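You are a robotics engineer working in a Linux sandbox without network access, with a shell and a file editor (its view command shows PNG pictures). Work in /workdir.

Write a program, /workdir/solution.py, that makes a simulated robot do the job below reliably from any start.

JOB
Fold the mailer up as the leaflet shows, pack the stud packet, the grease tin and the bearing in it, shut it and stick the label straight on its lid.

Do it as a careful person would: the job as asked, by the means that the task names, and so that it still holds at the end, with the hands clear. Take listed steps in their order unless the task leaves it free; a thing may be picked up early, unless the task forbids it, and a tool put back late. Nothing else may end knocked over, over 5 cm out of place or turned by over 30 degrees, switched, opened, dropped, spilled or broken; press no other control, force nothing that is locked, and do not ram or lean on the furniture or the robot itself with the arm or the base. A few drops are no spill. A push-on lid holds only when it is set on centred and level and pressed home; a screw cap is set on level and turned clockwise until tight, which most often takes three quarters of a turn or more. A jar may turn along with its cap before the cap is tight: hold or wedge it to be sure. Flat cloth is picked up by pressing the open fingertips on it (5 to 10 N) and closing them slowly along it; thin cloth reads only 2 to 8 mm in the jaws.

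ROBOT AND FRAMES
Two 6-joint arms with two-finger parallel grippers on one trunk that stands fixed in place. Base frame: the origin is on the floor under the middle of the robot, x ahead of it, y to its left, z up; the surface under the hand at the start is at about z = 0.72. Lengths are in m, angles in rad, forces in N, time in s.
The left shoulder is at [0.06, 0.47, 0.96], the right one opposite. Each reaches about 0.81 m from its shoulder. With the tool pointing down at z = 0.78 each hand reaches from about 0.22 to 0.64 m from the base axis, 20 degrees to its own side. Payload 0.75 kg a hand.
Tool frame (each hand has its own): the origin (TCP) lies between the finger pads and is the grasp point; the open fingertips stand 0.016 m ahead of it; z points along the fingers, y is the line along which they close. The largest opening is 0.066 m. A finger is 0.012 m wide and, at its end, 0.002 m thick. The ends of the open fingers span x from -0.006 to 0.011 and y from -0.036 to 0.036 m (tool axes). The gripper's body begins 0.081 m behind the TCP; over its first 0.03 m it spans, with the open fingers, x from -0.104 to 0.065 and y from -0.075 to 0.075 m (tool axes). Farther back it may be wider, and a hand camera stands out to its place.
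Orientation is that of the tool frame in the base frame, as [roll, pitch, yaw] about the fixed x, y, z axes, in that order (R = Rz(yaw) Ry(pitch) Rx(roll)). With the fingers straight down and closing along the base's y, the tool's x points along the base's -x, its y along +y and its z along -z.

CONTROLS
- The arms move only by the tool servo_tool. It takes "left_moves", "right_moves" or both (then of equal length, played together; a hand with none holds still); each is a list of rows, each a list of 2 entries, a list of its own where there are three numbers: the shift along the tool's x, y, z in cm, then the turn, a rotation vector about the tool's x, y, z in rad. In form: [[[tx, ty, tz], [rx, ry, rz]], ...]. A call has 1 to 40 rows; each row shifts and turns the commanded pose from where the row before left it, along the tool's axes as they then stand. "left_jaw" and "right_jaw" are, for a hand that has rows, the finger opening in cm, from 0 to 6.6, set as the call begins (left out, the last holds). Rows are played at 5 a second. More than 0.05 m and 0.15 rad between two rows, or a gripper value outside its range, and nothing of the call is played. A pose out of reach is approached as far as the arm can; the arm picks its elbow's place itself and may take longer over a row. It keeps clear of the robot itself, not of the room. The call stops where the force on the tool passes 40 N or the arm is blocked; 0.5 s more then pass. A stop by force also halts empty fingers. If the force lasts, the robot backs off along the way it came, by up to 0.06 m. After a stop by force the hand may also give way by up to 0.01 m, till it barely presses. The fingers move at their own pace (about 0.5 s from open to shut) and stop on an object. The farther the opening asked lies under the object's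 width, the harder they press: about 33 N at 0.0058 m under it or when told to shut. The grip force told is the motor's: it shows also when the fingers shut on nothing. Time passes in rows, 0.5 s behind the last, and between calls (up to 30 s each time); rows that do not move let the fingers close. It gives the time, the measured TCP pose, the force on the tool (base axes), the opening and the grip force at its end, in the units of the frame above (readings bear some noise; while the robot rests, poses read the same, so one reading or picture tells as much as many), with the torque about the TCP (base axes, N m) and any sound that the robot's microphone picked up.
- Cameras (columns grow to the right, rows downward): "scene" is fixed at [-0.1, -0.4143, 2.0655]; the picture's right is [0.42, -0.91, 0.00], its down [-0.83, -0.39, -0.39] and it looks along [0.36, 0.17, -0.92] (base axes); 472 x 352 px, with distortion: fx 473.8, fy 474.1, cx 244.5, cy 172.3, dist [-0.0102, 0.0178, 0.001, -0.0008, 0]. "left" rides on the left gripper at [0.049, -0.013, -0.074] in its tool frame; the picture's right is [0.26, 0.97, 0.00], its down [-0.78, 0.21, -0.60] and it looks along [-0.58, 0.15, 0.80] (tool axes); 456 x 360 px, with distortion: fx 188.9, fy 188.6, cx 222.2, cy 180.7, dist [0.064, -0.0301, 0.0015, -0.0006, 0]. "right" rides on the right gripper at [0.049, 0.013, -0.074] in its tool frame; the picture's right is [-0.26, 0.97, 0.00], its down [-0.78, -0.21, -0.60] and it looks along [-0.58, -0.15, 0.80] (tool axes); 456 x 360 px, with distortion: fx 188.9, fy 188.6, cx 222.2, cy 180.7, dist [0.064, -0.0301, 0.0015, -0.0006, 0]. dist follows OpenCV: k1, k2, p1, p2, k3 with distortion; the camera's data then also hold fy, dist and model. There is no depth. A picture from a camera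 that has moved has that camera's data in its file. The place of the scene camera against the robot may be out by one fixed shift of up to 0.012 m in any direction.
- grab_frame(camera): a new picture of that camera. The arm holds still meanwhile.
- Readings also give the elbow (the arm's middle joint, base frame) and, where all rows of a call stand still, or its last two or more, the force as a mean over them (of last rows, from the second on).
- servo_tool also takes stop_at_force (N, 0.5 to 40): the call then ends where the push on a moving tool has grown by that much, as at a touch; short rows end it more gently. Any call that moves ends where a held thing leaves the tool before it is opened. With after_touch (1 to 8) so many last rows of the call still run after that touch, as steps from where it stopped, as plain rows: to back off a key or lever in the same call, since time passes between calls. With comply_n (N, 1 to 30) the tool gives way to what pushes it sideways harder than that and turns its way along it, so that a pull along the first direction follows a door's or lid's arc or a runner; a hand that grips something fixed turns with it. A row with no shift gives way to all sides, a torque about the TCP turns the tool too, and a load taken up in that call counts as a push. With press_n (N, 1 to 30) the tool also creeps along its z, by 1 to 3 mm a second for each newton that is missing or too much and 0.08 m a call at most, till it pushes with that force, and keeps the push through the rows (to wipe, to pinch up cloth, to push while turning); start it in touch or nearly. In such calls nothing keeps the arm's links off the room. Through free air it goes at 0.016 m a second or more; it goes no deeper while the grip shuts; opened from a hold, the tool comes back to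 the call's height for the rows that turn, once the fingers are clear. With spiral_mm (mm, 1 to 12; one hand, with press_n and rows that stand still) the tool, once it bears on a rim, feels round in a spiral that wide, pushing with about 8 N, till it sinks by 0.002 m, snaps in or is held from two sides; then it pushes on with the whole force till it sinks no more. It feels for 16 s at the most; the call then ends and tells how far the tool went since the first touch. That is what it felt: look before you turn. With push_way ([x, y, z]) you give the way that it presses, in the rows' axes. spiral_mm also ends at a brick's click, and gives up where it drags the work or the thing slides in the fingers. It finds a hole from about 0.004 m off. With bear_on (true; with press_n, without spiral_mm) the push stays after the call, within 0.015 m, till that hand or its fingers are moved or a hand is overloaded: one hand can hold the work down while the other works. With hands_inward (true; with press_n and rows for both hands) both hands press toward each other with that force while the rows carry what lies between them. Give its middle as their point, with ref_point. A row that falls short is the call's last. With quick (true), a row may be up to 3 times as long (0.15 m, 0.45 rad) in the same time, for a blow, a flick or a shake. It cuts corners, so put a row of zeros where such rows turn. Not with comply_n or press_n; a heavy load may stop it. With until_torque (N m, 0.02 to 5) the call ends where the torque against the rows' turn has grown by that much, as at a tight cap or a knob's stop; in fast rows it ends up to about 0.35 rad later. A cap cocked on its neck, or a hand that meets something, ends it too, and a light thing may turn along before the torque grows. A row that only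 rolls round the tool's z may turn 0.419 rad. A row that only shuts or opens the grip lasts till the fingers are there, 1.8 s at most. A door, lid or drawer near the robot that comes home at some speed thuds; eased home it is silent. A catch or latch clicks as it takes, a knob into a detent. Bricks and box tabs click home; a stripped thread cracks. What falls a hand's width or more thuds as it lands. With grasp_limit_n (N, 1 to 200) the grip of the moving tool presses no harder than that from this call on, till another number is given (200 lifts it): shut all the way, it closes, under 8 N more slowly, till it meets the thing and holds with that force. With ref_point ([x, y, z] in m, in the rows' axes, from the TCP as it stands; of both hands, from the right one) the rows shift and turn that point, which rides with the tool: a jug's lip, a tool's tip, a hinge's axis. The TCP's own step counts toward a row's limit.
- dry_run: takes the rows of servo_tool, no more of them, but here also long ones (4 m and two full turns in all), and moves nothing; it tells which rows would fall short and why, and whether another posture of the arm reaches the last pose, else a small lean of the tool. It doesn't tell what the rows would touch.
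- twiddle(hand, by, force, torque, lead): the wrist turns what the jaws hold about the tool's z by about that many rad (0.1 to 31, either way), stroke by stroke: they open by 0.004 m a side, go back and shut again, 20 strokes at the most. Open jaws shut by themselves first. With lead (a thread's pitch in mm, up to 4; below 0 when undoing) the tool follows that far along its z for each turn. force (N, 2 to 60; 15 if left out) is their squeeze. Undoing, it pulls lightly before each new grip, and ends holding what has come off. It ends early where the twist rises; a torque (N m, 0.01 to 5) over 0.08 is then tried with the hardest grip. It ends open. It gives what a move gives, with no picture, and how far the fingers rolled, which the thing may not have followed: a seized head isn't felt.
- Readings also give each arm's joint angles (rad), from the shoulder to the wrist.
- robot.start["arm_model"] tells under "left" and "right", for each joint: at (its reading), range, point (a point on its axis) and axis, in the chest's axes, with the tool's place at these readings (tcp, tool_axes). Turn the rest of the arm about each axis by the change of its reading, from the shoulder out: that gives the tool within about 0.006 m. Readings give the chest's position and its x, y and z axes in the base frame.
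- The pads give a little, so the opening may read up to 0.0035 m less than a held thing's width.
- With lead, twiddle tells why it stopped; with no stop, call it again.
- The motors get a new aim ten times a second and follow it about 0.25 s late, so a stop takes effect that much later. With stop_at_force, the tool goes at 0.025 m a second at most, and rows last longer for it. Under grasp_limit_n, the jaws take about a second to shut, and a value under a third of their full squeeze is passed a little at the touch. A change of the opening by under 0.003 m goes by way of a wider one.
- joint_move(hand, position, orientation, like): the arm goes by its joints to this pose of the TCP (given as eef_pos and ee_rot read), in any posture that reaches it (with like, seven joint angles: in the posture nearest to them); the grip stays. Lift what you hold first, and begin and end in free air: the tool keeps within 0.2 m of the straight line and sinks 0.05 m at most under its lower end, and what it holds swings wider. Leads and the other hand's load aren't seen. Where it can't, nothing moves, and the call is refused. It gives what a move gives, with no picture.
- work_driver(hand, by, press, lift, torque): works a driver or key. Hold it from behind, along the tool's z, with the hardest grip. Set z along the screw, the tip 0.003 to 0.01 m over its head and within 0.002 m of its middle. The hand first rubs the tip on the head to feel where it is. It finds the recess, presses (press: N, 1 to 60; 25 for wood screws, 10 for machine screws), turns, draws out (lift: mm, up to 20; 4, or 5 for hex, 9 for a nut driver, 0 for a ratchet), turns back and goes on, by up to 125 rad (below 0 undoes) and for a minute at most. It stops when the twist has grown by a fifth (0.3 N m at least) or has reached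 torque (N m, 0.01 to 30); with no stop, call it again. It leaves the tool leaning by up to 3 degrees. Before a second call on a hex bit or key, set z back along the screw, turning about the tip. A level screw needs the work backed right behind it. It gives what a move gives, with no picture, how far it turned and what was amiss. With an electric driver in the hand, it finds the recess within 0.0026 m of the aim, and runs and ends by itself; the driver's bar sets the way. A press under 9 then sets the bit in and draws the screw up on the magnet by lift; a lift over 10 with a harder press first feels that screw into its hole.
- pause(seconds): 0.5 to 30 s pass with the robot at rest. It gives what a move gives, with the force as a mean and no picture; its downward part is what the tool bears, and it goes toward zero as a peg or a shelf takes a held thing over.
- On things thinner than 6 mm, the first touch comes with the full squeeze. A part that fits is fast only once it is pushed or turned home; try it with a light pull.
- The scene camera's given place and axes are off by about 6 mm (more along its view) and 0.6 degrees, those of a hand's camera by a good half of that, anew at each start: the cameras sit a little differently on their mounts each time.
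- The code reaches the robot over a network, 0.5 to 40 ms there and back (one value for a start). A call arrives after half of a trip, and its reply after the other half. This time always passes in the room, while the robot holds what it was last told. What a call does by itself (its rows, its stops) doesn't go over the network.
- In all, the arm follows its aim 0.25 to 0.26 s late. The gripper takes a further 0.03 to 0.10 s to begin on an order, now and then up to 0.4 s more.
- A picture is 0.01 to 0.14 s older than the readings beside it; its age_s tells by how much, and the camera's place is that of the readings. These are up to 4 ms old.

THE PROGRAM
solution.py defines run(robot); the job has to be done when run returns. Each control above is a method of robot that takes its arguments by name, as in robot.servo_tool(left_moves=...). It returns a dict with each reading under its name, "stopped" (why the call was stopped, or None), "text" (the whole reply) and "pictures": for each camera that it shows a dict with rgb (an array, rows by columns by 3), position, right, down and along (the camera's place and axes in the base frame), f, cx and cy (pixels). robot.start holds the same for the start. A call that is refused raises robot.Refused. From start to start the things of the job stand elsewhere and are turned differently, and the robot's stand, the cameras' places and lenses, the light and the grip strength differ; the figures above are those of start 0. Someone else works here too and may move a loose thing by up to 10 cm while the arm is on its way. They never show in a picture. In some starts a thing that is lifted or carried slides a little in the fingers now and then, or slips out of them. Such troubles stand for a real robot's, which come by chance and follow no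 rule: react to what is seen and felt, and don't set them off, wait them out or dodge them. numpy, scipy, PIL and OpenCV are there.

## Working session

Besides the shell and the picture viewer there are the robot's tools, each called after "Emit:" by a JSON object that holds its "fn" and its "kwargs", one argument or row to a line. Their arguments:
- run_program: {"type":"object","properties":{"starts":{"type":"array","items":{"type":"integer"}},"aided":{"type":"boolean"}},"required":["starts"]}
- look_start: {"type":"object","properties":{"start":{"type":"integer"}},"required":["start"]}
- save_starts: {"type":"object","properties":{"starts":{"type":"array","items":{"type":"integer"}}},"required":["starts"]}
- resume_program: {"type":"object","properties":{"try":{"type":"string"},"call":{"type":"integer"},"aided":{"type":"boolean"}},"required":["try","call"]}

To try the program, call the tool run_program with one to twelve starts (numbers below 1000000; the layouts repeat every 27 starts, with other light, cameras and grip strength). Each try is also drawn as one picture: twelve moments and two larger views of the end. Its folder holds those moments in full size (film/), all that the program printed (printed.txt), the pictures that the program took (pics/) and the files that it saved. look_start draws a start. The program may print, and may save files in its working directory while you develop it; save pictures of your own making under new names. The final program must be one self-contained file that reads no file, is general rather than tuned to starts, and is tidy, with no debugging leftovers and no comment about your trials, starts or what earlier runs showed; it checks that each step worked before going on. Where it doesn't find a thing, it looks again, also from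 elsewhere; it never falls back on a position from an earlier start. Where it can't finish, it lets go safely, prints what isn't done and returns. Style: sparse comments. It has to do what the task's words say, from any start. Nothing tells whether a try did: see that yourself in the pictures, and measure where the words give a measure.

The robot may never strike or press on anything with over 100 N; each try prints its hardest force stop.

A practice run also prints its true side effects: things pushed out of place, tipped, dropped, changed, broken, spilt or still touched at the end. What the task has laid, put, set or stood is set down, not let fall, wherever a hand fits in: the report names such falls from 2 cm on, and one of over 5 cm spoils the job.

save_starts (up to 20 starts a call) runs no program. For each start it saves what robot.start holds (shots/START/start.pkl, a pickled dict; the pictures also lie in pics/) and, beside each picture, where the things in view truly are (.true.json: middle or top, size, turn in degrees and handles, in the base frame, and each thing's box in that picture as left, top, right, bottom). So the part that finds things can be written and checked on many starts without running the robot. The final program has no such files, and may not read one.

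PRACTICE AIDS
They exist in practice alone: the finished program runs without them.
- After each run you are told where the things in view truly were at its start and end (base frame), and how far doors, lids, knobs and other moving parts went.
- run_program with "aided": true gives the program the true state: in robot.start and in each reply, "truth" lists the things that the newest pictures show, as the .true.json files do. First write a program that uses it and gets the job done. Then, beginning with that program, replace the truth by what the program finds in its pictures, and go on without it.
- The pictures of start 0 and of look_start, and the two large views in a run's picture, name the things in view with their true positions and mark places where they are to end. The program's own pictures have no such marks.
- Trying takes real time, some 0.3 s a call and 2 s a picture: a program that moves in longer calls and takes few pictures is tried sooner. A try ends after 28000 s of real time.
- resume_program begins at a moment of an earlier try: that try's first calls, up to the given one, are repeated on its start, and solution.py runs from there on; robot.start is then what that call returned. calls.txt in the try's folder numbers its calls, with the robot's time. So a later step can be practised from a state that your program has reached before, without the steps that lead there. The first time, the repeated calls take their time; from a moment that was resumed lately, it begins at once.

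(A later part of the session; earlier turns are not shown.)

```bash
cd /workdir && ls && cat src/a_core.py
```

```text
__pycache__
blank0.py
cal007.pkl
calx.pkl
dev0.py
dev1.py
exp_a.py
fake.py
fiterr.py
fiterr2.py
fitff.py
fitk.py
kin0.py
last.sh
lay.py
lib0.py
mk.sh
mkcal.py
mont.py
off.py
pics
runs
seq.py
shots
solution.py
src
start0
states
v
vis0.py
"""Fold the mailer, pack it, shut it and label it.

Lengths are in mm and z counts from the table top. A hand's pose is
(x, y, z, lean_x, lean_y, spin): where its fingertips are, how far the fingers
lean from straight down toward x and y, and their turn about the vertical, in degrees.
"""
import cv2
import numpy as np
from scipy.ndimage import gaussian_filter1d, map_coordinates
from scipy.optimize import least_squares

TABLE = 720.0
STAND_X, STAND_Z = 175.0, 113.0
TIP = np.array([2.5, 0.0, 16.0])
JOINTS = [0, 1, 3, 4, 5, 6]
FRICTION = np.array([5.0, 11.0, 7.5, 3.5, 3.0, 5.0]) / 1000
STIFFNESS = np.array([100, 250, 240, 50, 150, 40]) * 1000.0
DOWN = np.diag([-1.0, 1.0, -1.0])
U, V, Z = np.eye(3)
# Spread of an arm's errors: joint zeros, base shift and tilt, link lengths, camera shift and turn.
SPREAD = np.r_[[0.015] * 3, [0.05] * 3, [5.0] * 3, [0.006] * 2, [3.0] * 2, [4.0] * 3, [0.006] * 3]
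# Corners of the open hand in the tool frame: fingertips, finger roots, rail, camera and bracket.
HULL = np.array([(x, side * y, z) for side in (1, -1) for x, y, z in (
    (-2, 36, 16), (8, 36, 16), (-12, 62, -52), (35, 62, -52), (-15, 75, -81), (15, 75, -81), (0, 75, -110),
    (65, 35, -66), (65, 35, -110), (-104, 22, -78), (-108, 22, -130))])


class Failed(Exception):
    pass


def turn(vector):
    return cv2.Rodrigues(np.asarray(vector, float))[0]


def turn_of(rotation):
    skew = np.array([rotation[2, 1] - rotation[1, 2], rotation[0, 2] - rotation[2, 0], rotation[1, 0] - rotation[0, 1]])
    if np.trace(rotation) > 2.9999:
        return skew / 2
    return cv2.Rodrigues(np.ascontiguousarray(rotation))[0].ravel()


def frame(position=(0, 0, 0), rotation=np.eye(3)):
    result = np.eye(4)
    result[:3, :3], result[:3, 3] = rotation, position
    return result


def flat(x, y, yaw):
    return frame((x, y, 0), turn((0, 0, np.radians(yaw))))


def nudge(six):
    return frame(six[:3], turn(six[3:]))


def inverse(a):
    return frame(-a[:3, 3] @ a[:3, :3], a[:3, :3].T)


def carry(a, points):
    return np.asarray(points, float) @ a[:3, :3].T + a[:3, 3]


def heading(degrees):
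    return np.array([np.cos(np.radians(degrees)), np.sin(np.radians(degrees))])


def bearing(vector):
    return np.degrees(np.arctan2(vector[1], vector[0]))


def wrap(degrees, period=360):
    return (degrees + period / 2) % period - period / 2


def pose_frame(pose):
    lean_x, lean_y, spin = np.radians(pose[3:6])
    return frame(pose[:3], turn((lean_y, -lean_x, 0)) @ turn((0, 0, spin)) @ DOWN)


def full(pose):
    return np.r_[pose, np.zeros(9 - len(pose))]


def shifted(pose, *by):
    return full(pose) + full(by)


def pushing(pose, *force):
    return np.r_[pose[:6], force]


def frame_pose(a, near):
    """The pose of a fingertip frame, with the spin that lies nearest to near."""
    lean = a[:2, 2] * np.arccos(np.clip(-a[2, 2], -1, 1)) / max(np.hypot(*a[:2, 2]), 1e-9)
    spin = bearing(-turn((-lean[1], lean[0], 0)) @ a[:3, 0])
    return np.r_[a[:3, 3], np.degrees(lean), near + wrap(spin - near), 0, 0, 0]


def swing(point, axis, degrees):
    rotation = turn(np.asarray(axis) * np.radians(degrees))
    return frame(point - rotation @ point, rotation)


def swung(pose, point, axis, degrees):
    return frame_pose(swing(point, axis, degrees) @ pose_frame(pose), pose[5])


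def placed(place, pose):
    """A pose given in the axes of a thing at place = (x, y, yaw), in the table's axes."""
    a, pose = flat(*place), full(pose)
    return np.r_[carry(a, pose[:3]), a[:2, :2] @ pose[3:5], pose[5] + place[2], a[:3, :3] @ pose[6:]]


def relative(place, pose):
    return placed((*inverse(flat(*place))[:2, 3], -place[2]), pose)


def hull(pose):
    return carry(pose_frame(pose), HULL - TIP)


def mirrored(pose):
    return full(pose) * (-1, 1, 1, -1, 1, -1, -1, 1, 1) + full((0, 0, 0, 0, 0, 180))


def squared(axes):
    u, _, v = np.linalg.svd(np.array(axes).T)
    return u @ v


def camera_frame(picture):
    return frame(np.array(picture["position"]) * 1000 - (0, 0, TABLE), squared([picture[key] for key in ("right", "down", "along")]))


class Arm:
    """One arm's kinematics, its calibrated errors and what it was last told."""

    def __init__(self, name, start):
        model = start["arm_model"][name]
        chest = np.array(start["chest position"]) * 1000 - (0, 0, TABLE)
        self.name = name
        self.side = -1 if name == "left" else 1
        self.zero = np.array(model["at"])[JOINTS]
        self.limits = np.array(model["range"])[JOINTS]
        self.points = np.array(model["point"])[JOINTS] * 1000 + chest
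        axes = np.array(model["axis"])[JOINTS]
        self.axes = axes / np.linalg.norm(axes, axis=1)[:, None]
        self.home = frame(np.array(model["tcp"]) * 1000 + chest, squared(model["tool_axes"]))
        self.errors = np.zeros(len(SPREAD))
        self.read(start)
        self.restart()
        self.mount = inverse(self.reading) @ camera_frame(start["pictures"][name])

    def chain(self, q):
        a, points, axes = np.eye(4), [], []
        for point, axis, angle in zip(self.points, self.axes, q - self.zero):
            points.append(carry(a, point))
            axes.append(a[:3, :3] @ axis)
            rotation = turn(axis * angle)
            a = a @ frame(point - rotation @ point, rotation)
        return a @ self.home, np.array(points), np.array(axes)

    def tool(self, q, errors=None):
        """Where the tool truly is at these joint readings."""
        e = self.errors if errors is None else errors
        a, p, _ = self.chain(q + e[:6])
        a[:3, 3] += (e[11] * (p[2] - p[1]) + e[12] * (p[4] - p[2])) / 300 - p[1]
        return frame(p[1] + e[6:9], turn((e[9], e[10], 0))) @ a

    def solve(self, goal, q, errors=None):
        q = q.copy()
        for _ in range(40):
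            a = self.tool(q, errors)
            miss = np.r_[goal[:3, 3] - a[:3, 3], 300 * turn_of(goal[:3, :3] @ a[:3, :3].T)]
            if np.abs(miss).max() < 0.03:
                break
            _, points, axes = self.chain(q)
            jacobian = np.hstack([np.cross(axes, a[:3, 3] - points), 300 * axes])
            step = np.linalg.solve(jacobian @ jacobian.T + 20 * np.eye(6), jacobian @ miss)
            q = np.clip(q + step / max(1, np.abs(step).max() / 0.3), *self.limits.T)
        return q, np.abs(miss).max()

    def joints_for(self, pose, q):
        return self.solve(pose_frame(pose) @ frame(-TIP), q)

    def sag(self, q, push):
        """How far the joints yield to the arm's weight and to the hand's push."""
        a, p, axes = self.chain(q)
        wrist = np.cross(axes, p[4] - p)[:, 2]
        tool = np.cross(axes, a[:3, 3] - p)
        return (wrist * (0, 25, 34, 0, 0, 0) + tool[:, 2] * (0, 16, 6, 20, 0, 0)) * 1e-6 + tool @ push / STIFFNESS

    def read(self, reply):
        roll, pitch, yaw = reply[self.name + "_ee_rot"]
        rotation = turn((0, 0, yaw)) @ turn((0, pitch, 0)) @ turn((roll, 0, 0))
        self.reading = frame(np.array(reply[self.name + "_eef_pos"]) * 1000 - (0, 0, TABLE), rotation)
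        angles = np.array(reply[self.name + "_joint angles"])[JOINTS]
        self.q = self.solve(self.reading, angles, 0 * SPREAD)[0]
        self.force = np.array(reply[self.name + "_ft_force"])
        self.opening = reply[self.name + "_opening"] * 1000

    def restart(self):
        """Take the measured pose as the commanded one."""
        self.command = self.reading
        self.aim_q = self.q
        self.way = np.zeros(6)
        self.trim = np.zeros(6)
        self.aim = self.pose()

    def pose(self):
        return frame_pose(self.tool(self.q) @ frame(TIP), np.degrees(self.side * (self.q[0] - self.q[5])))

    def step_to(self, pose, q):
        """The step of the command that brings the soft joints to q, leading them by their sag and friction."""
        self.trim *= np.exp(-np.abs(q - self.aim_q) / 0.2)
        self.way = np.clip(self.way + (q - self.aim_q) / 0.001, -1, 1)
        self.aim, self.aim_q = pose, q
        before = self.command
        self.command = self.chain(q + self.sag(q, pose[6:]) + FRICTION * self.way + self.trim)[0]
        return inverse(before) @ self.command


class Hands:
    """Moves both arms along paths of poses."""

    def __init__(self, robot):
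        self.robot = robot
        self.left, self.right = self.arms = [Arm(name, robot.start) for name in ("left", "right")]
        self.reply = robot.start

    def call(self, control, **arguments):
        self.reply = getattr(self.robot, control)(**arguments)
        for arm in self.arms:
            arm.read(self.reply)
        return self.reply

    def plan(self, paths, pace):
        """Poses and joints row by row, in step for all the arms given."""
        plans = {arm: [(arm.aim, arm.aim_q)] for arm in paths}
        for leg in range(max(map(len, paths.values()))):
            ends = {arm: (plans[arm][-1][0], path[min(leg, len(path) - 1)]) for arm, path in paths.items()}
            count = max(max(np.linalg.norm((b - a)[:3]) / pace, np.linalg.norm((b - a)[3:6]) / 6.5, 1) for a, b in ends.values())
            for arm, (a, b) in ends.items():
                for pose in np.linspace(a, b, int(np.ceil(count)) + 1)[1:]:
                    q, miss = arm.joints_for(pose, plans[arm][-1][1])
                    if miss > 2:
                        raise Failed(f"the {arm.name} hand can't reach {np.round(pose)}")
                    plans[arm].append((pose, q))
        return {arm: rows[1:] for arm, rows in plans.items()}

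    def move(self, paths, pace=30, jaws=None, **options):
        """Follow the paths at pace mm a row. Tells whether a stop that was asked for ended it."""
        jaws = jaws or {}
        paths = {arm: [full(p) for p in ([path] if np.isscalar(path[0]) else path)] for arm, path in {**{a: a.aim for a in jaws}, **paths}.items()}
        plans = self.plan(paths, pace)
        options.update({arm.name + "_jaw": opening / 10 for arm, opening in jaws.items()})
        rows = {arm: [] for arm in plans}
        for targets in zip(*plans.values()):
            steps = [arm.step_to(*target) for arm, target in zip(plans, targets)]
            steps = [(step[:3, 3] / 10, turn_of(step[:3, :3])) for step in steps]
            parts = 1 + int(max(max(np.linalg.norm(t) / 4.9, np.linalg.norm(r) / 0.148) for t, r in steps))
            for arm, (t, r) in zip(plans, steps):
                rows[arm] += [[(t @ turn(r * k / parts) / parts).tolist(), (r / parts).tolist()] for k in range(parts)]
        for first in range(0, max(map(len, rows.values())), 40):
            reply = self.call("servo_tool", **options, **{arm.name + "_moves": rows[arm][first:first + 40] for arm in rows})
            if reply["stopped"] or "short" in reply["text"]:
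                for arm in plans:
                    arm.restart()
                if reply["stopped"] and "stop_at_force" in options:
                    return True
                raise Failed(reply["stopped"] or "a hand fell short of its aim")
        return False

    def settle(self, arm, within=0.8, tries=3):
        """Trim the command until the fingertips are at their aim."""
        for _ in range(tries):
            if np.linalg.norm((arm.pose() - arm.aim)[:3]) < within:
                break
            miss = arm.aim_q - arm.q
            wrong = np.abs(miss) > (0.001, 0.001, 0.0015, 0.003, 0.003, 0.01)
            arm.trim += miss * (wrong & (miss * arm.way > 0))
            arm.way = np.where(wrong, np.sign(miss), arm.way)
            self.move({arm: arm.aim})

    def anchor(self, arm, pose):
        """Go to a pose by an absolute order, so that the commanded pose is known."""
        q = self.plan({arm: [full(pose)]}, 60)[arm][-1][1]
        goal = arm.chain(q)[0]
        angles = [np.arctan2(goal[2, 1], goal[2, 2]), -np.arcsin(goal[2, 0]), np.arctan2(goal[1, 0], goal[0, 0])]
        self.call("joint_move", hand=arm.name, position=((goal[:3, 3] + (0, 0, TABLE)) / 1000).tolist(),
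                  orientation=[float(a) for a in angles], like=np.insert(q, 2, 0).tolist())
        arm.restart()
        if not self.reply["stopped"]:
            arm.command, arm.aim, arm.aim_q = goal, full(pose), q
```

```bash
cd /workdir && cat src/b_sight.py
```

```text
from a_core import *


def unit(vectors):
    return vectors / (np.linalg.norm(vectors, axis=-1, keepdims=True) + 1e-9)


def grid(xs, ys, z=0):
    x, y = np.meshgrid(xs, ys, indexing="ij")
    return np.dstack([x, y, np.full(x.shape, z)]).astype(float)


class Shot:
    """A picture, scaled so that the table reads (1, 1, 1), with the joint readings it was taken at."""

    def __init__(self, picture, arm=None):
        self.rgb = picture["rgb"].astype(np.float32)
        self.focal = np.array([picture["f"], picture.get("fy", picture["f"])])
        self.centre = np.array([picture["cx"], picture["cy"]])
        self.dist = np.array(picture.get("dist", np.zeros(5)), float)
        self.arm = arm
        self.given = camera_frame(picture)
        if arm:
            self.q = arm.solve(self.given @ inverse(arm.mount), arm.q, 0 * SPREAD)[0]
        table = self.rgb[self.cover([grid(np.linspace(200, 630, 9), np.linspace(-550, 450, 19))]) > 0]
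        table = table[table[:, 0] > 1.04 * table[:, 2]]
        self.rgb /= np.median(table[table[:, 0] > 0.65 * np.percentile(table[:, 0], 95)], 0) if len(table) > 500 else (160, 150, 125)
        card, other = card_or_other(self.rgb)[1:]
        self.card = card.astype(np.float32) - other

    def camera(self, errors=None):
        if not self.arm:
            return self.given
        errors = self.arm.errors if errors is None else errors
        return self.arm.tool(self.q, errors) @ nudge(errors[13:]) @ self.arm.mount

    def project(self, points, camera=None):
        x, y, z = np.moveaxis(carry(inverse(self.camera() if camera is None else camera), points), -1, 0)
        x, y = x / np.maximum(z, 1), y / np.maximum(z, 1)
        k1, k2, p1, p2, k3 = self.dist
        r = np.minimum(x * x + y * y, 2.7)
        k = 1 + r * (k1 + r * (k2 + r * k3)) + 2 * np.clip(p1 * y + p2 * x, -0.1, 0.1)
        return np.stack([x * k + p2 * r, y * k + p1 * r], -1) * self.focal + self.centre

    def cover(self, bodies, camera=None):
        """The pixels that these convex bodies cover."""
        camera = self.camera() if camera is None else camera
        mask = np.zeros(self.rgb.shape[:2], np.float32)
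        for body in bodies:
            pixels = self.project(body.reshape(-1, 3), camera)
            cv2.fillConvexPoly(mask, cv2.convexHull(np.int32(8 * pixels)), 1, shift=3)
        return mask

    def edges(self, pixels, normals, width, classify):
        """Search along each normal for the edge that classify(colours) = (level, inside, outside) describes."""
        steps = np.arange(-width - 5, width + 5.1, 0.5)
        level, inside, outside = classify(sample(self.rgb, pixels[:, None] + normals[:, None] * steps[:, None]))
        slope = gaussian_filter1d(level, 1.5, axis=1, order=1)
        fits = (np.roll(inside, 5, 1) | np.roll(inside, 10, 1)) & np.roll(outside, -5, 1) & (np.abs(steps) <= width)
        rows, best = np.arange(len(pixels)), np.argmax(slope * fits, 1).clip(1)
        before, peak, after = (slope[rows, best + k] for k in (-1, 0, 1))
        found = fits[rows, best] & (peak > 0.015) & (peak >= before) & (peak >= after)
        offset = steps[best] + found * (before - after) / 4 / np.minimum(before - 2 * peak + after, -1e-9)
        return found, pixels + normals * offset[:, None]


def sample(image, pixels):
    rows = np.float32(pixels.reshape(len(pixels), -1, 2).clip(-9, 9999))
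    return cv2.remap(image, rows, None, cv2.INTER_LINEAR).reshape(pixels.shape[:-1] + image.shape[2:])


def card_or_other(colours):
    red, blue = colours[..., 0], colours[..., 2]
    return red, blue > 1.9 * red + 0.05, (blue < 1.5 * red) & (red > 0.5)


def outline_points(corners, step):
    """Points along an outline and the way that it runs at each."""
    points, ways = [], []
    for a, b in zip(corners, np.roll(corners, -1, 0)):
        length = np.linalg.norm(b - a)
        count = int(length / step)
        points += [a + (b - a) * (k + 0.5) / count for k in range(count)]
        ways += [(b - a) / length] * count
    return np.array(points), np.array(ways)


class Panel:
    """A convex piece of the blank; its first two corners lie on its hinge."""

    def __init__(self, parent, corners, flip=(1, 1)):
        self.parent = parent
        self.corners = np.c_[np.array(corners) * flip, np.full(len(corners), 1.5)]
        self.axis = unit(self.corners[1] - self.corners[0]) * np.prod(flip)
        self.body = np.r_[self.corners - 1.5 * Z, self.corners + 1.5 * Z]
        self.points, self.ways = outline_points(self.corners, 5)


def blank():
    def strip(near, far, half, far_half):
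        return [(near, half), (near, -half), (far, -far_half), (far, far_half)]

    ear = [(85, 110), (85, 55), (131, 55), (131, 94), (107.4, 107.5)]
    wing = [(77, 204), (77, 114), (90, 116.8), (102.8, 125), (116.5, 139.2), (128, 156), (128, 185.6)]
    tuck = [(71.6, 212.7), (71.5, 247.4), (65.7, 259), (53.3, 265)]
    panels = {
        "base": Panel(None, strip(-88.2, 88.2, 51.5, 51.5)),
        "front": Panel("base", [(-85, 51.5), (85, 51.5), (85, 111.5), (-85, 111.5)], (1, -1)),
        "back": Panel("base", [(-85, 51.5), (85, 51.5), (85, 112.4), (-85, 112.4)]),
        "lid": Panel("back", [(-77, 112.4), (77, 112.4), (77, 212.7), (-77, 212.7)]),
        "tuck": Panel("lid", [(-71.6, 212.7)] + tuck + [(-u, v) for u, v in tuck[:0:-1]]),
    }
    for side in (1, -1):
        panels["front ear", side] = Panel("front", ear, (side, -1))
        panels["back ear", side] = Panel("back", ear, (side, 1))
        panels["wing", side] = Panel("lid", wing, (side, 1))
        panels["outer", side] = Panel("base", strip(88.2, 149.3, 52.3, 52.3), (side, 1))
        panels["top", side] = Panel(("outer", side), strip(149.3, 156.1, 48.4, 48.1), (side, 1))
        panels["inner", side] = Panel(("top", side), strip(156.1, 215, 48.1, 45), (side, 1))
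    return panels


PANELS = blank()


class Mailer:
    """Where the mailer lies and how far each hinge is folded."""

    def __init__(self, place):
        self.place = np.array(place, float)
        self.folds = dict.fromkeys(PANELS, 0.0)

    def frames(self, place=None, folds=()):
        folds = {**self.folds, **dict(folds)}
        frames = {None: flat(*(self.place if place is None else place))}
        for name, panel in PANELS.items():
            frames[name] = frames[panel.parent] @ swing(panel.corners[0], panel.axis, folds[name])
        return np.array([frames[name] for name in PANELS])

    def bodies(self, folds=()):
        return [carry(a, panel.body) for a, panel in zip(self.frames(folds=folds), PANELS.values())]

    def hunt(self, shots, span, angle, step=8):
        """Try places all round and take the one at which the most card is seen."""
        inner = [carry(a, panel.points[::5] * 0.85 + panel.corners.mean(0) * 0.15) for a, panel in zip(self.frames((0, 0, 0)), PANELS.values())]
        shifts = grid(*[np.arange(-span, span + 1, step)] * 2).reshape(-1, 1, 3)
        best = -np.inf
        x, y, middle = self.place
        for yaw in middle + np.arange(-angle, angle + 1, step / 2):
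            points = carry(flat(x, y, yaw), np.vstack(inner)) + shifts
            scores = sum(sample(shot.card, shot.project(points)).sum(1) for shot in shots) - np.abs(shifts).sum((1, 2)) / 100
            if scores.max() > best:
                best, self.place = scores.max(), shifts[scores.argmax(), 0] + (x, y, yaw)

    def gauge(self, shots, name):
        """Take the angle of a hinge that suits the card in the pictures best."""
        def score(angle):
            bodies = self.bodies({name: angle})
            return sum((shot.card * shot.cover(bodies)).sum() for shot in shots) - abs(angle - self.folds[name])
        self.folds[name] = max(np.arange(-5.0, 126, 5), key=score)

    def outline(self, shot, camera, width):
        """The silhouette as (panel, point, pixel at which it is seen, normal), and how much of it was missed."""
        mask, parts = shot.cover(self.bodies(), camera), []
        for index, (a, panel) in enumerate(zip(self.frames(), PANELS.values())):
            eye = inverse(a) @ camera
            pixels = shot.project(panel.points, eye)
            normals = unit(shot.project(panel.points + panel.ways, eye) - pixels)[:, ::-1] * (1, -1)
            normals *= np.sign(((pixels - shot.project(panel.points * 0.9 + panel.corners.mean(0) * 0.1, eye)) * normals).sum(1))[:, None]
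            points = panel.points + 1.5 * Z * np.sign(((shot.project(panel.points + Z, eye) - pixels) * normals).sum(1))[:, None]
            parts.append((np.full(len(points), index), points, shot.project(points, eye), normals))
        panels, points, pixels, normals = map(np.concatenate, zip(*parts))
        free = (sample(mask, pixels + 2.5 * normals) + sample(mask, pixels + 5 * normals)) == 0
        found, seen = shot.edges(pixels, normals, width, card_or_other)
        missed = free & ~found & (sample(shot.card, pixels + 5 * normals) * sample(shot.card, pixels - 5 * normals) > 0.5)
        return [part[free & found] for part in (panels, points, seen, normals)], missed.sum()

    def fit(self, shots, spreads):
        """Refine the place and the hinges named. Tells the share of the silhouette that agrees."""
        names = list(spreads)
        guess = state = np.r_[self.place, [self.folds[name] for name in names]]
        spread = np.r_[20, 20, 10, list(spreads.values())]
        cameras = [shot.camera() for shot in shots]

        def misfit(state):
            frames = self.frames(state[:3], zip(names, state[3:]))
            return np.concatenate([offsets(shot, camera, frames, seen) for shot, camera, (seen, _) in zip(shots, cameras, outlines)])

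        for width in (14, 9, 5, 3):
            outlines = [self.outline(shot, camera, width) for shot, camera in zip(shots, cameras)]
            state = least_squares(lambda s: np.r_[softened(misfit(s), width / 4), 3 * (s - guess) / spread], state, max_nfev=8).x
            self.place = state[:3]
            self.folds.update(zip(names, state[3:]))
        misses = np.abs(misfit(state))
        return np.sum(misses < 2) / (len(misses) + sum(missed for _, missed in outlines) + 10)

    def sighting(self, shot, widths):
        """Where the camera stood against the mailer and a weight for it, or None where the outline doesn't fit."""
        first, frames, change = shot.camera(), self.frames(), np.zeros(6)
        spread = np.repeat([30, 0.1], 3)
        for width in widths:
            seen, missed = self.outline(shot, first @ nudge(change), width)
            fit = least_squares(lambda c: np.r_[softened(offsets(shot, first @ nudge(c), frames, seen), max(0.4, width / 6)), c / spread], change, x_scale=spread, max_nfev=15)
            change = fit.x
        camera = first @ nudge(change)
        good = np.sum(np.abs(offsets(shot, camera, frames, seen)) < 1)
        if good < max(60, 0.75 * (len(seen[0]) + missed)):
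            return None
        doubt = np.linalg.inv(fit.jac.T @ fit.jac) + np.diag(np.repeat([0.3, 0.001], 3) ** 2)
        return inverse(flat(*self.place)) @ camera, np.linalg.cholesky(np.linalg.inv(doubt)).T


def offsets(shot, camera, frames, outline):
    panels, points, seen, normals = outline
    world = np.einsum("nij,nj->ni", frames[panels, :3, :3], points) + frames[panels, :3, 3]
    return ((shot.project(world, camera) - seen) * normals).sum(1)


def softened(misses, scale):
    return np.sign(misses) * scale * np.sqrt(np.log1p((misses / scale) ** 2))


def green(colours):
    return colours[..., 1] > 1.25 * colours[..., 0] + 0.03 + 3 * np.maximum(colours[..., 2] - colours[..., 1], 0)


def orange(colours):
    return colours[..., 0] > 1.6 * colours[..., 2] + 0.08


def white(colours):
    red, blue = colours[..., 0], colours[..., 2]
    return cv2.morphologyEx(np.uint8((blue > 1.08 * red) & (blue < 1.5 * red) & (blue > 0.62)), cv2.MORPH_CLOSE, np.ones((5, 5)))


def slate(colours):
    red, blue = colours[..., 0], colours[..., 2]
    return (blue > 1.2 * red) & (blue < 2.2 * red) & (red < 0.62 * cv2.dilate(red, np.ones((45, 45))))


def grooves(colours):
    return cv2.morphologyEx(np.log(colours.sum(-1) + 0.2), cv2.MORPH_BLACKHAT, np.ones((5, 5))) > 0.13


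def patch(u, v, half_u, half_v):
    return (np.abs(u) < half_u) & (np.abs(v) < half_v)


def ring(u, v, inner, outer):
    return (np.hypot(u, v) >= inner) & (np.hypot(u, v) < outer)


# How each thing looks from above: a feature, where it shows and where it doesn't.
LOOKS = {
    "grease tin": lambda u, v: [(green, ring(u, v, 0, 22.5), ring(u, v, 23, 29))],
    "bearing": lambda u, v: [(grooves, ring(u, v, 11, 14), ring(u, v, 15.5, 19))],
    "stud packet": lambda u, v: [(orange, patch(u, v - 13.5, 35, 4.5), patch(u, v - 13.5, 42, 11)), (white, patch(u, v + 4, 32, 10), patch(u, v - 30, 32, 8))],
    "label": lambda u, v: [(white, patch(u, v, 25, 37.5), patch(u, v + 34, 34, 12)), (slate, patch(u, v - 35, 50, 43), patch(u, v - 12, 25, 25))],
}
YAWS = {"stud packet": range(0, 360, 4), "label": range(0, 360, 6)}


def spot(shot, name, xs, ys, height):
    """How well the thing shows within these bounds, from 0 to 1, and its (x, y, yaw)."""
    step, rim = 1.5, 64
    points = grid(*[np.arange(low - rim * step, high + rim * step, step) for low, high in (xs, ys)], height)
    colours = sample(shot.rgb, shot.project(points))
    around = grid(*[step * np.arange(-rim, rim + 1)] * 2)
    features = {feature: np.float32(feature(colours)) for feature, *_ in LOOKS[name](0, 0)}
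    best = -1, None
    for yaw in YAWS.get(name, [0]):
        scores = 1
        for feature, shows, hides in LOOKS[name](around[..., :2] @ heading(yaw), around[..., :2] @ heading(yaw + 90)):
            shows, hides = (shows & ~hides, hides) if shows.sum() > hides.sum() and not (hides & ~shows).any() else (shows, hides & ~shows)
            match = cv2.filter2D(features[feature], -1, np.float32(shows / shows.sum() - hides / hides.sum()))
            scores = scores * match[rim:-rim, rim:-rim].clip(0) ** (1 / len(features))
        if scores.max() > best[0]:
            best = scores.max(), np.r_[points[rim:-rim, rim:-rim].reshape(-1, 3)[scores.argmax(), :2], yaw]
    return best


def fit_label(shot, place, height):
    """The label's place and height by its outline, and the share of that outline which was seen."""
    camera = shot.camera()
    points, ways = outline_points(np.array([(-25, -37.5, 0), (25, -37.5, 0), (25, 37.5, 0), (-25, 37.5, 0)]), 2.5)

    def pixels(state, points):
        return shot.project(carry(flat(*state[:3]), points) + state[3] * Z, camera)

    def classify(colours):
        blue = colours[..., 2]
        return -blue - colours[..., 0] / 2, (blue > 0.6) & (blue > 1.05 * colours[..., 0]), blue > 0.25

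    state = guess = np.r_[place, height]
    for width in (10, 6, 3, 2):
        at = pixels(state, points)
        normals = unit(pixels(state, points + ways) - at)[:, ::-1] * (-1, 1)
        found, seen = shot.edges(at, normals, width, classify)
        fit = least_squares(lambda s: np.r_[((pixels(s, points) - seen) * normals)[found].sum(1), (s - guess) / 20], state, loss="cauchy", f_scale=width / 6)
        state = fit.x
    return state[:3], state[3], np.sum(np.abs(fit.fun[:-4]) < 0.7) / len(points)


def stand_edge(shots):
    """The x at which the front edge of the robot's own stand is seen."""
    def classify(colours):
        red, blue = colours[..., 0], colours[..., 2]
        return -np.log(red + blue + 0.1), (blue > 1.1 * red) & (blue < 1.7 * red), blue < 0.5

    points, xs = grid([STAND_X], np.arange(-330, 331, 10), STAND_Z)[0], [STAND_X]
    for shot in shots:
        if 40 < shot.camera()[0, 3] - STAND_X < 2.2 * (shot.camera()[2, 3] - STAND_Z):
            at = shot.project(points)
            normals = unit(shot.project(points + V) - at)[:, ::-1] * (-1, 1)
            found, seen = shot.edges(at, normals, 16, classify)
            xs += list(STAND_X + ((seen - at) * normals).sum(1)[found] / ((shot.project(points + U) - at) * normals).sum(1)[found])
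    return np.median(xs)
```

```bash
cd /workdir && cat src/c_bench.py && cat dev1.py && cat off.py && cat last.sh && cat mont.py
```

```text
from b_sight import *

VIEWS = [(220, 20, 140, -50, 20, 70), (70, -50, 190, -30, -20, 80), (120, -20, 60, -40, -30, 110), (130, -50, 120, -40, 0, 220),
         (160, 20, 80, -50, -30, 210), (210, 0, 80, 0, 30, 210), (140, 120, 130, 0, 10, 260), (180, 100, 170, 20, 20, 190)]


class Bench(Hands):
    """The hands with their cameras, and what is known of the things on the table."""

    def __init__(self, robot):
        super().__init__(robot)
        self.mailer = Mailer((330, -100, -90))
        self.places, self.sightings = [], []

    def shoot(self, *arms):
        self.move({arm: [arm.aim] * 2 for arm in arms})
        return [Shot(self.robot.grab_frame(camera=arm.name)["pictures"][arm.name], arm) for arm in arms]

    def both(self, path, place=None, **options):
        """Move the right hand along a path in the mailer's axes and the left along its mirror image."""
        place = self.mailer.place if place is None else place
        self.move({self.right: [placed(place, p) for p in path], self.left: [placed(place, mirrored(p)) for p in path]}, **options)

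    def adjust(self, sightings):
        """Fit the arms' errors and the blank's places to the sightings."""
        count = len(SPREAD)

        def unpack(state):
            return dict(zip(self.arms, state[:2 * count].reshape(2, -1) * SPREAD)), state[2 * count:].reshape(-1, 3)

        def misfit(state):
            errors, places = unpack(state)
            misses = []
            for shot, series, camera, weight in sightings:
                a = inverse(flat(*places[series]) @ camera) @ shot.camera(errors[shot.arm])
                misses.append(weight @ np.r_[a[:3, 3], turn_of(a[:3, :3])])
            return np.r_[np.ravel(misses), state[:2 * count]]

        state = np.r_[self.left.errors / SPREAD, self.right.errors / SPREAD, np.ravel(self.places)]
        for scale in (30, 3):
            state = least_squares(misfit, state, loss="soft_l1", f_scale=scale, x_scale="jac", max_nfev=15).x
        errors, places = unpack(state)
        self.places, self.mailer.place = list(places), places[-1]
        for arm in self.arms:
            arm.errors = errors[arm]
        return misfit(state)

    def calibrate(self, place, lift):
        """Picture the flat blank from many sides to learn where the hands truly are."""
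        for _ in range(3):
            shots = []
            for view in VIEWS:
                self.both([shifted(view, 0, 0, lift)], place)
                shots += self.shoot(*self.arms)
            self.mailer.hunt(shots[::3], 208, 180, 16)
            self.mailer.hunt(shots, 16, 8)
            series, rough = len(self.places), []
            self.places.append(self.mailer.place)
            for shot in shots:
                alone = Mailer(self.mailer.place)
                alone.hunt([shot], 54, 12, 6)
                rough.append((shot, alone.sighting(shot, (16, 10, 6, 3))))
            self.adjust(self.sightings + [(shot, series, *seen) for shot, seen in rough if seen])
            fine = [(shot, series, *seen) for shot in shots if (seen := self.mailer.sighting(shot, (5, 3, 3)))]
            if all(sum(shot.arm is arm for shot, *_ in fine) >= 5 for arm in self.arms):
                self.sightings += fine
                self.adjust(self.sightings)
                return
        raise Failed("the flat mailer wasn't seen well enough")

    def begin(self):
        for arm in self.arms:
            self.anchor(arm, shifted(arm.aim, 0, 0, max(10, 240 - arm.aim[2])))
        self.both([(220, 0, 260, 0, 0, 90)], (320, -90, -90), jaws=dict.fromkeys(self.arms, 66))
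        self.calibrate((320, -90, -90), 60)
"""dev harness: logging, truth comparison and checkpoints around the real classes"""
import sys,pickle,re,os,glob,json,traceback,time,importlib; sys.path.insert(0,'/workdir/src')
TOP=sorted(glob.glob('/workdir/src/[a-z]_*.py'))[-1].split('/')[-1][:-3]
globals().update(vars(importlib.import_module(TOP))|{'__name__':'dev1'})
np.set_printoptions(suppress=True,precision=1,linewidth=200)
def f(v,d=0): return '('+' '.join(f'{x:z.{d}f}' for x in v)+')'
NAMES={'front':'front wall','back':'back wall','lid':'lid','tuck':'tuck flap'}
for s_,w_ in ((1,'right'),(-1,'left')):
    for k_,n_ in (('front ear','front ear'),('back ear','back ear'),('wing','lid wing'),('outer','outer wall'),('top','wall top'),('inner','inner wall')): NAMES[k_,s_]=w_+' '+n_
short=lambda n:''.join(w[0] for w in n.split())
Base=globals().get('Job',Bench)
class Tap:
    def __init__(s,robot): s.r=robot; s.start=robot.start; s.Refused=robot.Refused; s.n=0; s.T={}; s.new={}; s.note(robot.start)
    def note(s,r): s.new={t['name']:t for t in r.get('truth',[])}; s.T.update(s.new)
    def __getattr__(s,k):
        def call(**a):
            s.n+=1; r=getattr(s.r,k)(**a); s.note(r); return r
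        return call
class Dev(Base):
    verbose=1
    def __init__(s,robot):
        sys.stdout=open('out.txt','w',buffering=1); s.log=open('log.txt','w',buffering=1); s.shown={}; tap=Tap(robot)
        if robot.start['time']<.5: super().__init__(tap)
        s.robot=tap
    def save(s,name):
        d={k:v for k,v in vars(s).items() if k not in ('robot','log','reply')}
        for sh,*_ in s.sightings: sh.rgb=sh.card=None
        pickle.dump((d,s.robot.n,s.robot.T),open(f'ck_{s.robot.n:04d}_{name}.pkl','wb'))
    def load(s,run,call):
        d,s.robot.n,T=pickle.load(open(glob.glob(f'/workdir/runs/{run}*/ck_{call:04d}_*.pkl')[0],'rb')); vars(s).update(d); s.reply=s.robot.start; s.robot.T={**T,**s.robot.T}; s.shown={}
    def say(s,*a): print(*a); print(*a,file=s.log)
    def true(s,n):
        t=s.robot.T.get(n); return np.r_[np.array(t['centre'][:2])*1000,t['yaw']] if t else np.full(3,np.nan)
    def changes(s):
        o=[]
        if 'mailer' in s.robot.new:
            d=relative(s.mailer.place,np.r_[s.true('mailer')[:2],0,0,0,s.true('mailer')[2]])[[0,1,5]]; d[2]=wrap(d[2]); t=s.robot.T['mailer']['tilt']; o.append('M'+f(d)+(f't{t}' if t else ''))
        for n,t in sorted(s.robot.new.items()):
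            if 'now' in t and n.startswith('mailer') and abs(t['now']-s.shown.get(n,0))>1.5: s.shown[n]=t['now']; o.append(short(n[7:])+f"={t['now']:.0f}")
        return ' '.join(o)
    def call(s,control,**k):
        r=super().call(control,**k); B=s.mailer.place
        print(f"#{s.robot.n}",*[f"{a.name[0].upper()}{f(relative(B,a.aim)[:3])} e{f((relative(B,a.pose())-relative(B,a.aim))[:3])} F{f(a.force@flat(*B)[:3,:3])}"+(f" o{a.opening:.0f}" if .5<a.opening<65 else '') for a in s.arms if a.name+'_moves' in k],s.changes(),r.get('heard') or '',file=s.log)
        if r['stopped'] or 'short' in r['text']: s.say(f'  !#{s.robot.n}',(r['stopped'] or r['text'][r['text'].find('short')-60:])[:150])
        return r
    def adjust(s,sg):
        r=super().adjust(sg); n=len(sg)*6; s.say('  adjust',len(sg),'rms',round(float(np.sqrt(np.mean(r[:n]**2))),2),'prior',round(float(np.sqrt(np.mean(r[n:]**2))),2),s.changes()); return r
def guarded(fn):
    def run(robot):
        g=Dev(robot)
        try: fn(g)
        except Exception as e: g.say('EXC',repr(e),[(x.name,x.lineno) for x in traceback.extract_tb(e.__traceback__)][1:])
    return run
"""offline helpers: load pictures of runs as Shots"""
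import sys,json,pickle,glob,os,re; sys.path.insert(0,'/workdir/src')
from b_sight import *
np.set_printoptions(suppress=True,precision=1,linewidth=200)
def f(v,d=0): return '('+' '.join(f'{x:z.{d}f}' for x in v)+')'
def start(st): return pickle.load(open(f'/workdir/shots/{st}/start.pkl','rb'))
_A={}
def arms(st):
    if st not in _A:
        s=start(st); _A[st]={h:Arm(h,s) for h in ('left','right')}; cal=pickle.load(open('/workdir/calx.pkl','rb'))
        for h,a in _A[st].items(): a.errors=cal.get((st,h),a.errors); a.q0=a.q
    return _A[st]
def load(fn,st=None):
    fn=fn[:-4] if fn.endswith('.png') else fn
    if st is None: st=int(re.search(r'(?:start|shots/)(\d+)',fn).group(1))
    d=json.load(open(fn+'.json')); d['rgb']=cv2.imread(fn+'.png')[:,:,::-1].copy(); a=arms(st).get(fn.split('_')[-1])
    if a:
        rng=np.random.default_rng(0); goal=camera_frame(d)@inverse(a.mount); sol=[]
        for k in range(12):
            q,m=a.solve(goal,a.q0+(k>0)*rng.normal(0,1,6)*(.5,.3,.3,1.2,.3,2),0*SPREAD)
            if m<.1: sol.append(q)
        a.q=min(sol,key=lambda q:10*(q[4]<0)+abs(q[3])+abs(q[0]))
    return Shot(d,a)
def canvas(s,k=2): return cv2.resize(np.clip(s.rgb[:,:,::-1]*(125,150,160),0,255).astype(np.uint8),None,fx=k,fy=k,interpolation=cv2.INTER_CUBIC)
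def dots(im,px,c=(0,0,255),k=2,r=1):
    for p in np.reshape(px,(-1,2)):
        if np.abs(p).max()<5e3: cv2.circle(im,tuple(np.round(((p+.5)*k-.5)*8).astype(int)),r*8,c,-1,cv2.LINE_AA,3)
def sheet(ims,cols,fn='/workdir/v/a.png'):
    h=max(i.shape[0] for i in ims); w=max(i.shape[1] for i in ims); o=np.zeros((h*-(-len(ims)//cols),w*cols,3),np.uint8)
    for n,i in enumerate(ims): o[n//cols*h:n//cols*h+i.shape[0],n%cols*w:n%cols*w+i.shape[1]]=i if i.ndim==3 else i[...,None]
    cv2.imwrite(fn,o)
#!/bin/bash
# last.sh [cols] [scale]: show out.txt of newest run, montage of its pictures
d=$(ls -d /workdir/runs/* | tail -1); echo $d; cat $d/out.txt | cut -c1-${W:-220}; tail -5 $d/printed.txt | cut -c1-300
python3 /workdir/mont.py /workdir/v/a.png ${1:-3} ${2:-1} $(ls $d/pics/*.png | grep -v '/000_' | tail -${N:-12}) 2>/dev/null
import sys,glob,cv2,numpy as np,os
# usage: mont.py out cols scale files...
def mont(out,files,cols=3,scale=1.0):
    ims=[]
    for f in files:
        im=cv2.imread(f) if isinstance(f,str) else f
        if isinstance(f,str):
            if 'left' in os.path.basename(f) or 'right' in os.path.basename(f): im=im[::-1,::-1].copy()
        im=cv2.resize(im,None,fx=scale,fy=scale,interpolation=cv2.INTER_CUBIC if scale>=1 else cv2.INTER_AREA)
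        if isinstance(f,str): cv2.putText(im,os.path.basename(f)[:-4],(3,14),0,0.5,(0,255,255),1)
        ims.append(im)
    H=max(i.shape[0] for i in ims);W=max(i.shape[1] for i in ims)
    rows=(len(ims)+cols-1)//cols
    o=np.zeros((rows*H,cols*W,3),np.uint8)
    for k,i in enumerate(ims): o[k//cols*H:k//cols*H+i.shape[0],k%cols*W:k%cols*W+i.shape[1]]=i
    cv2.imwrite(out,o)
if __name__=='__main__':
    mont(sys.argv[1],sys.argv[4:],int(sys.argv[2]),float(sys.argv[3]))
```

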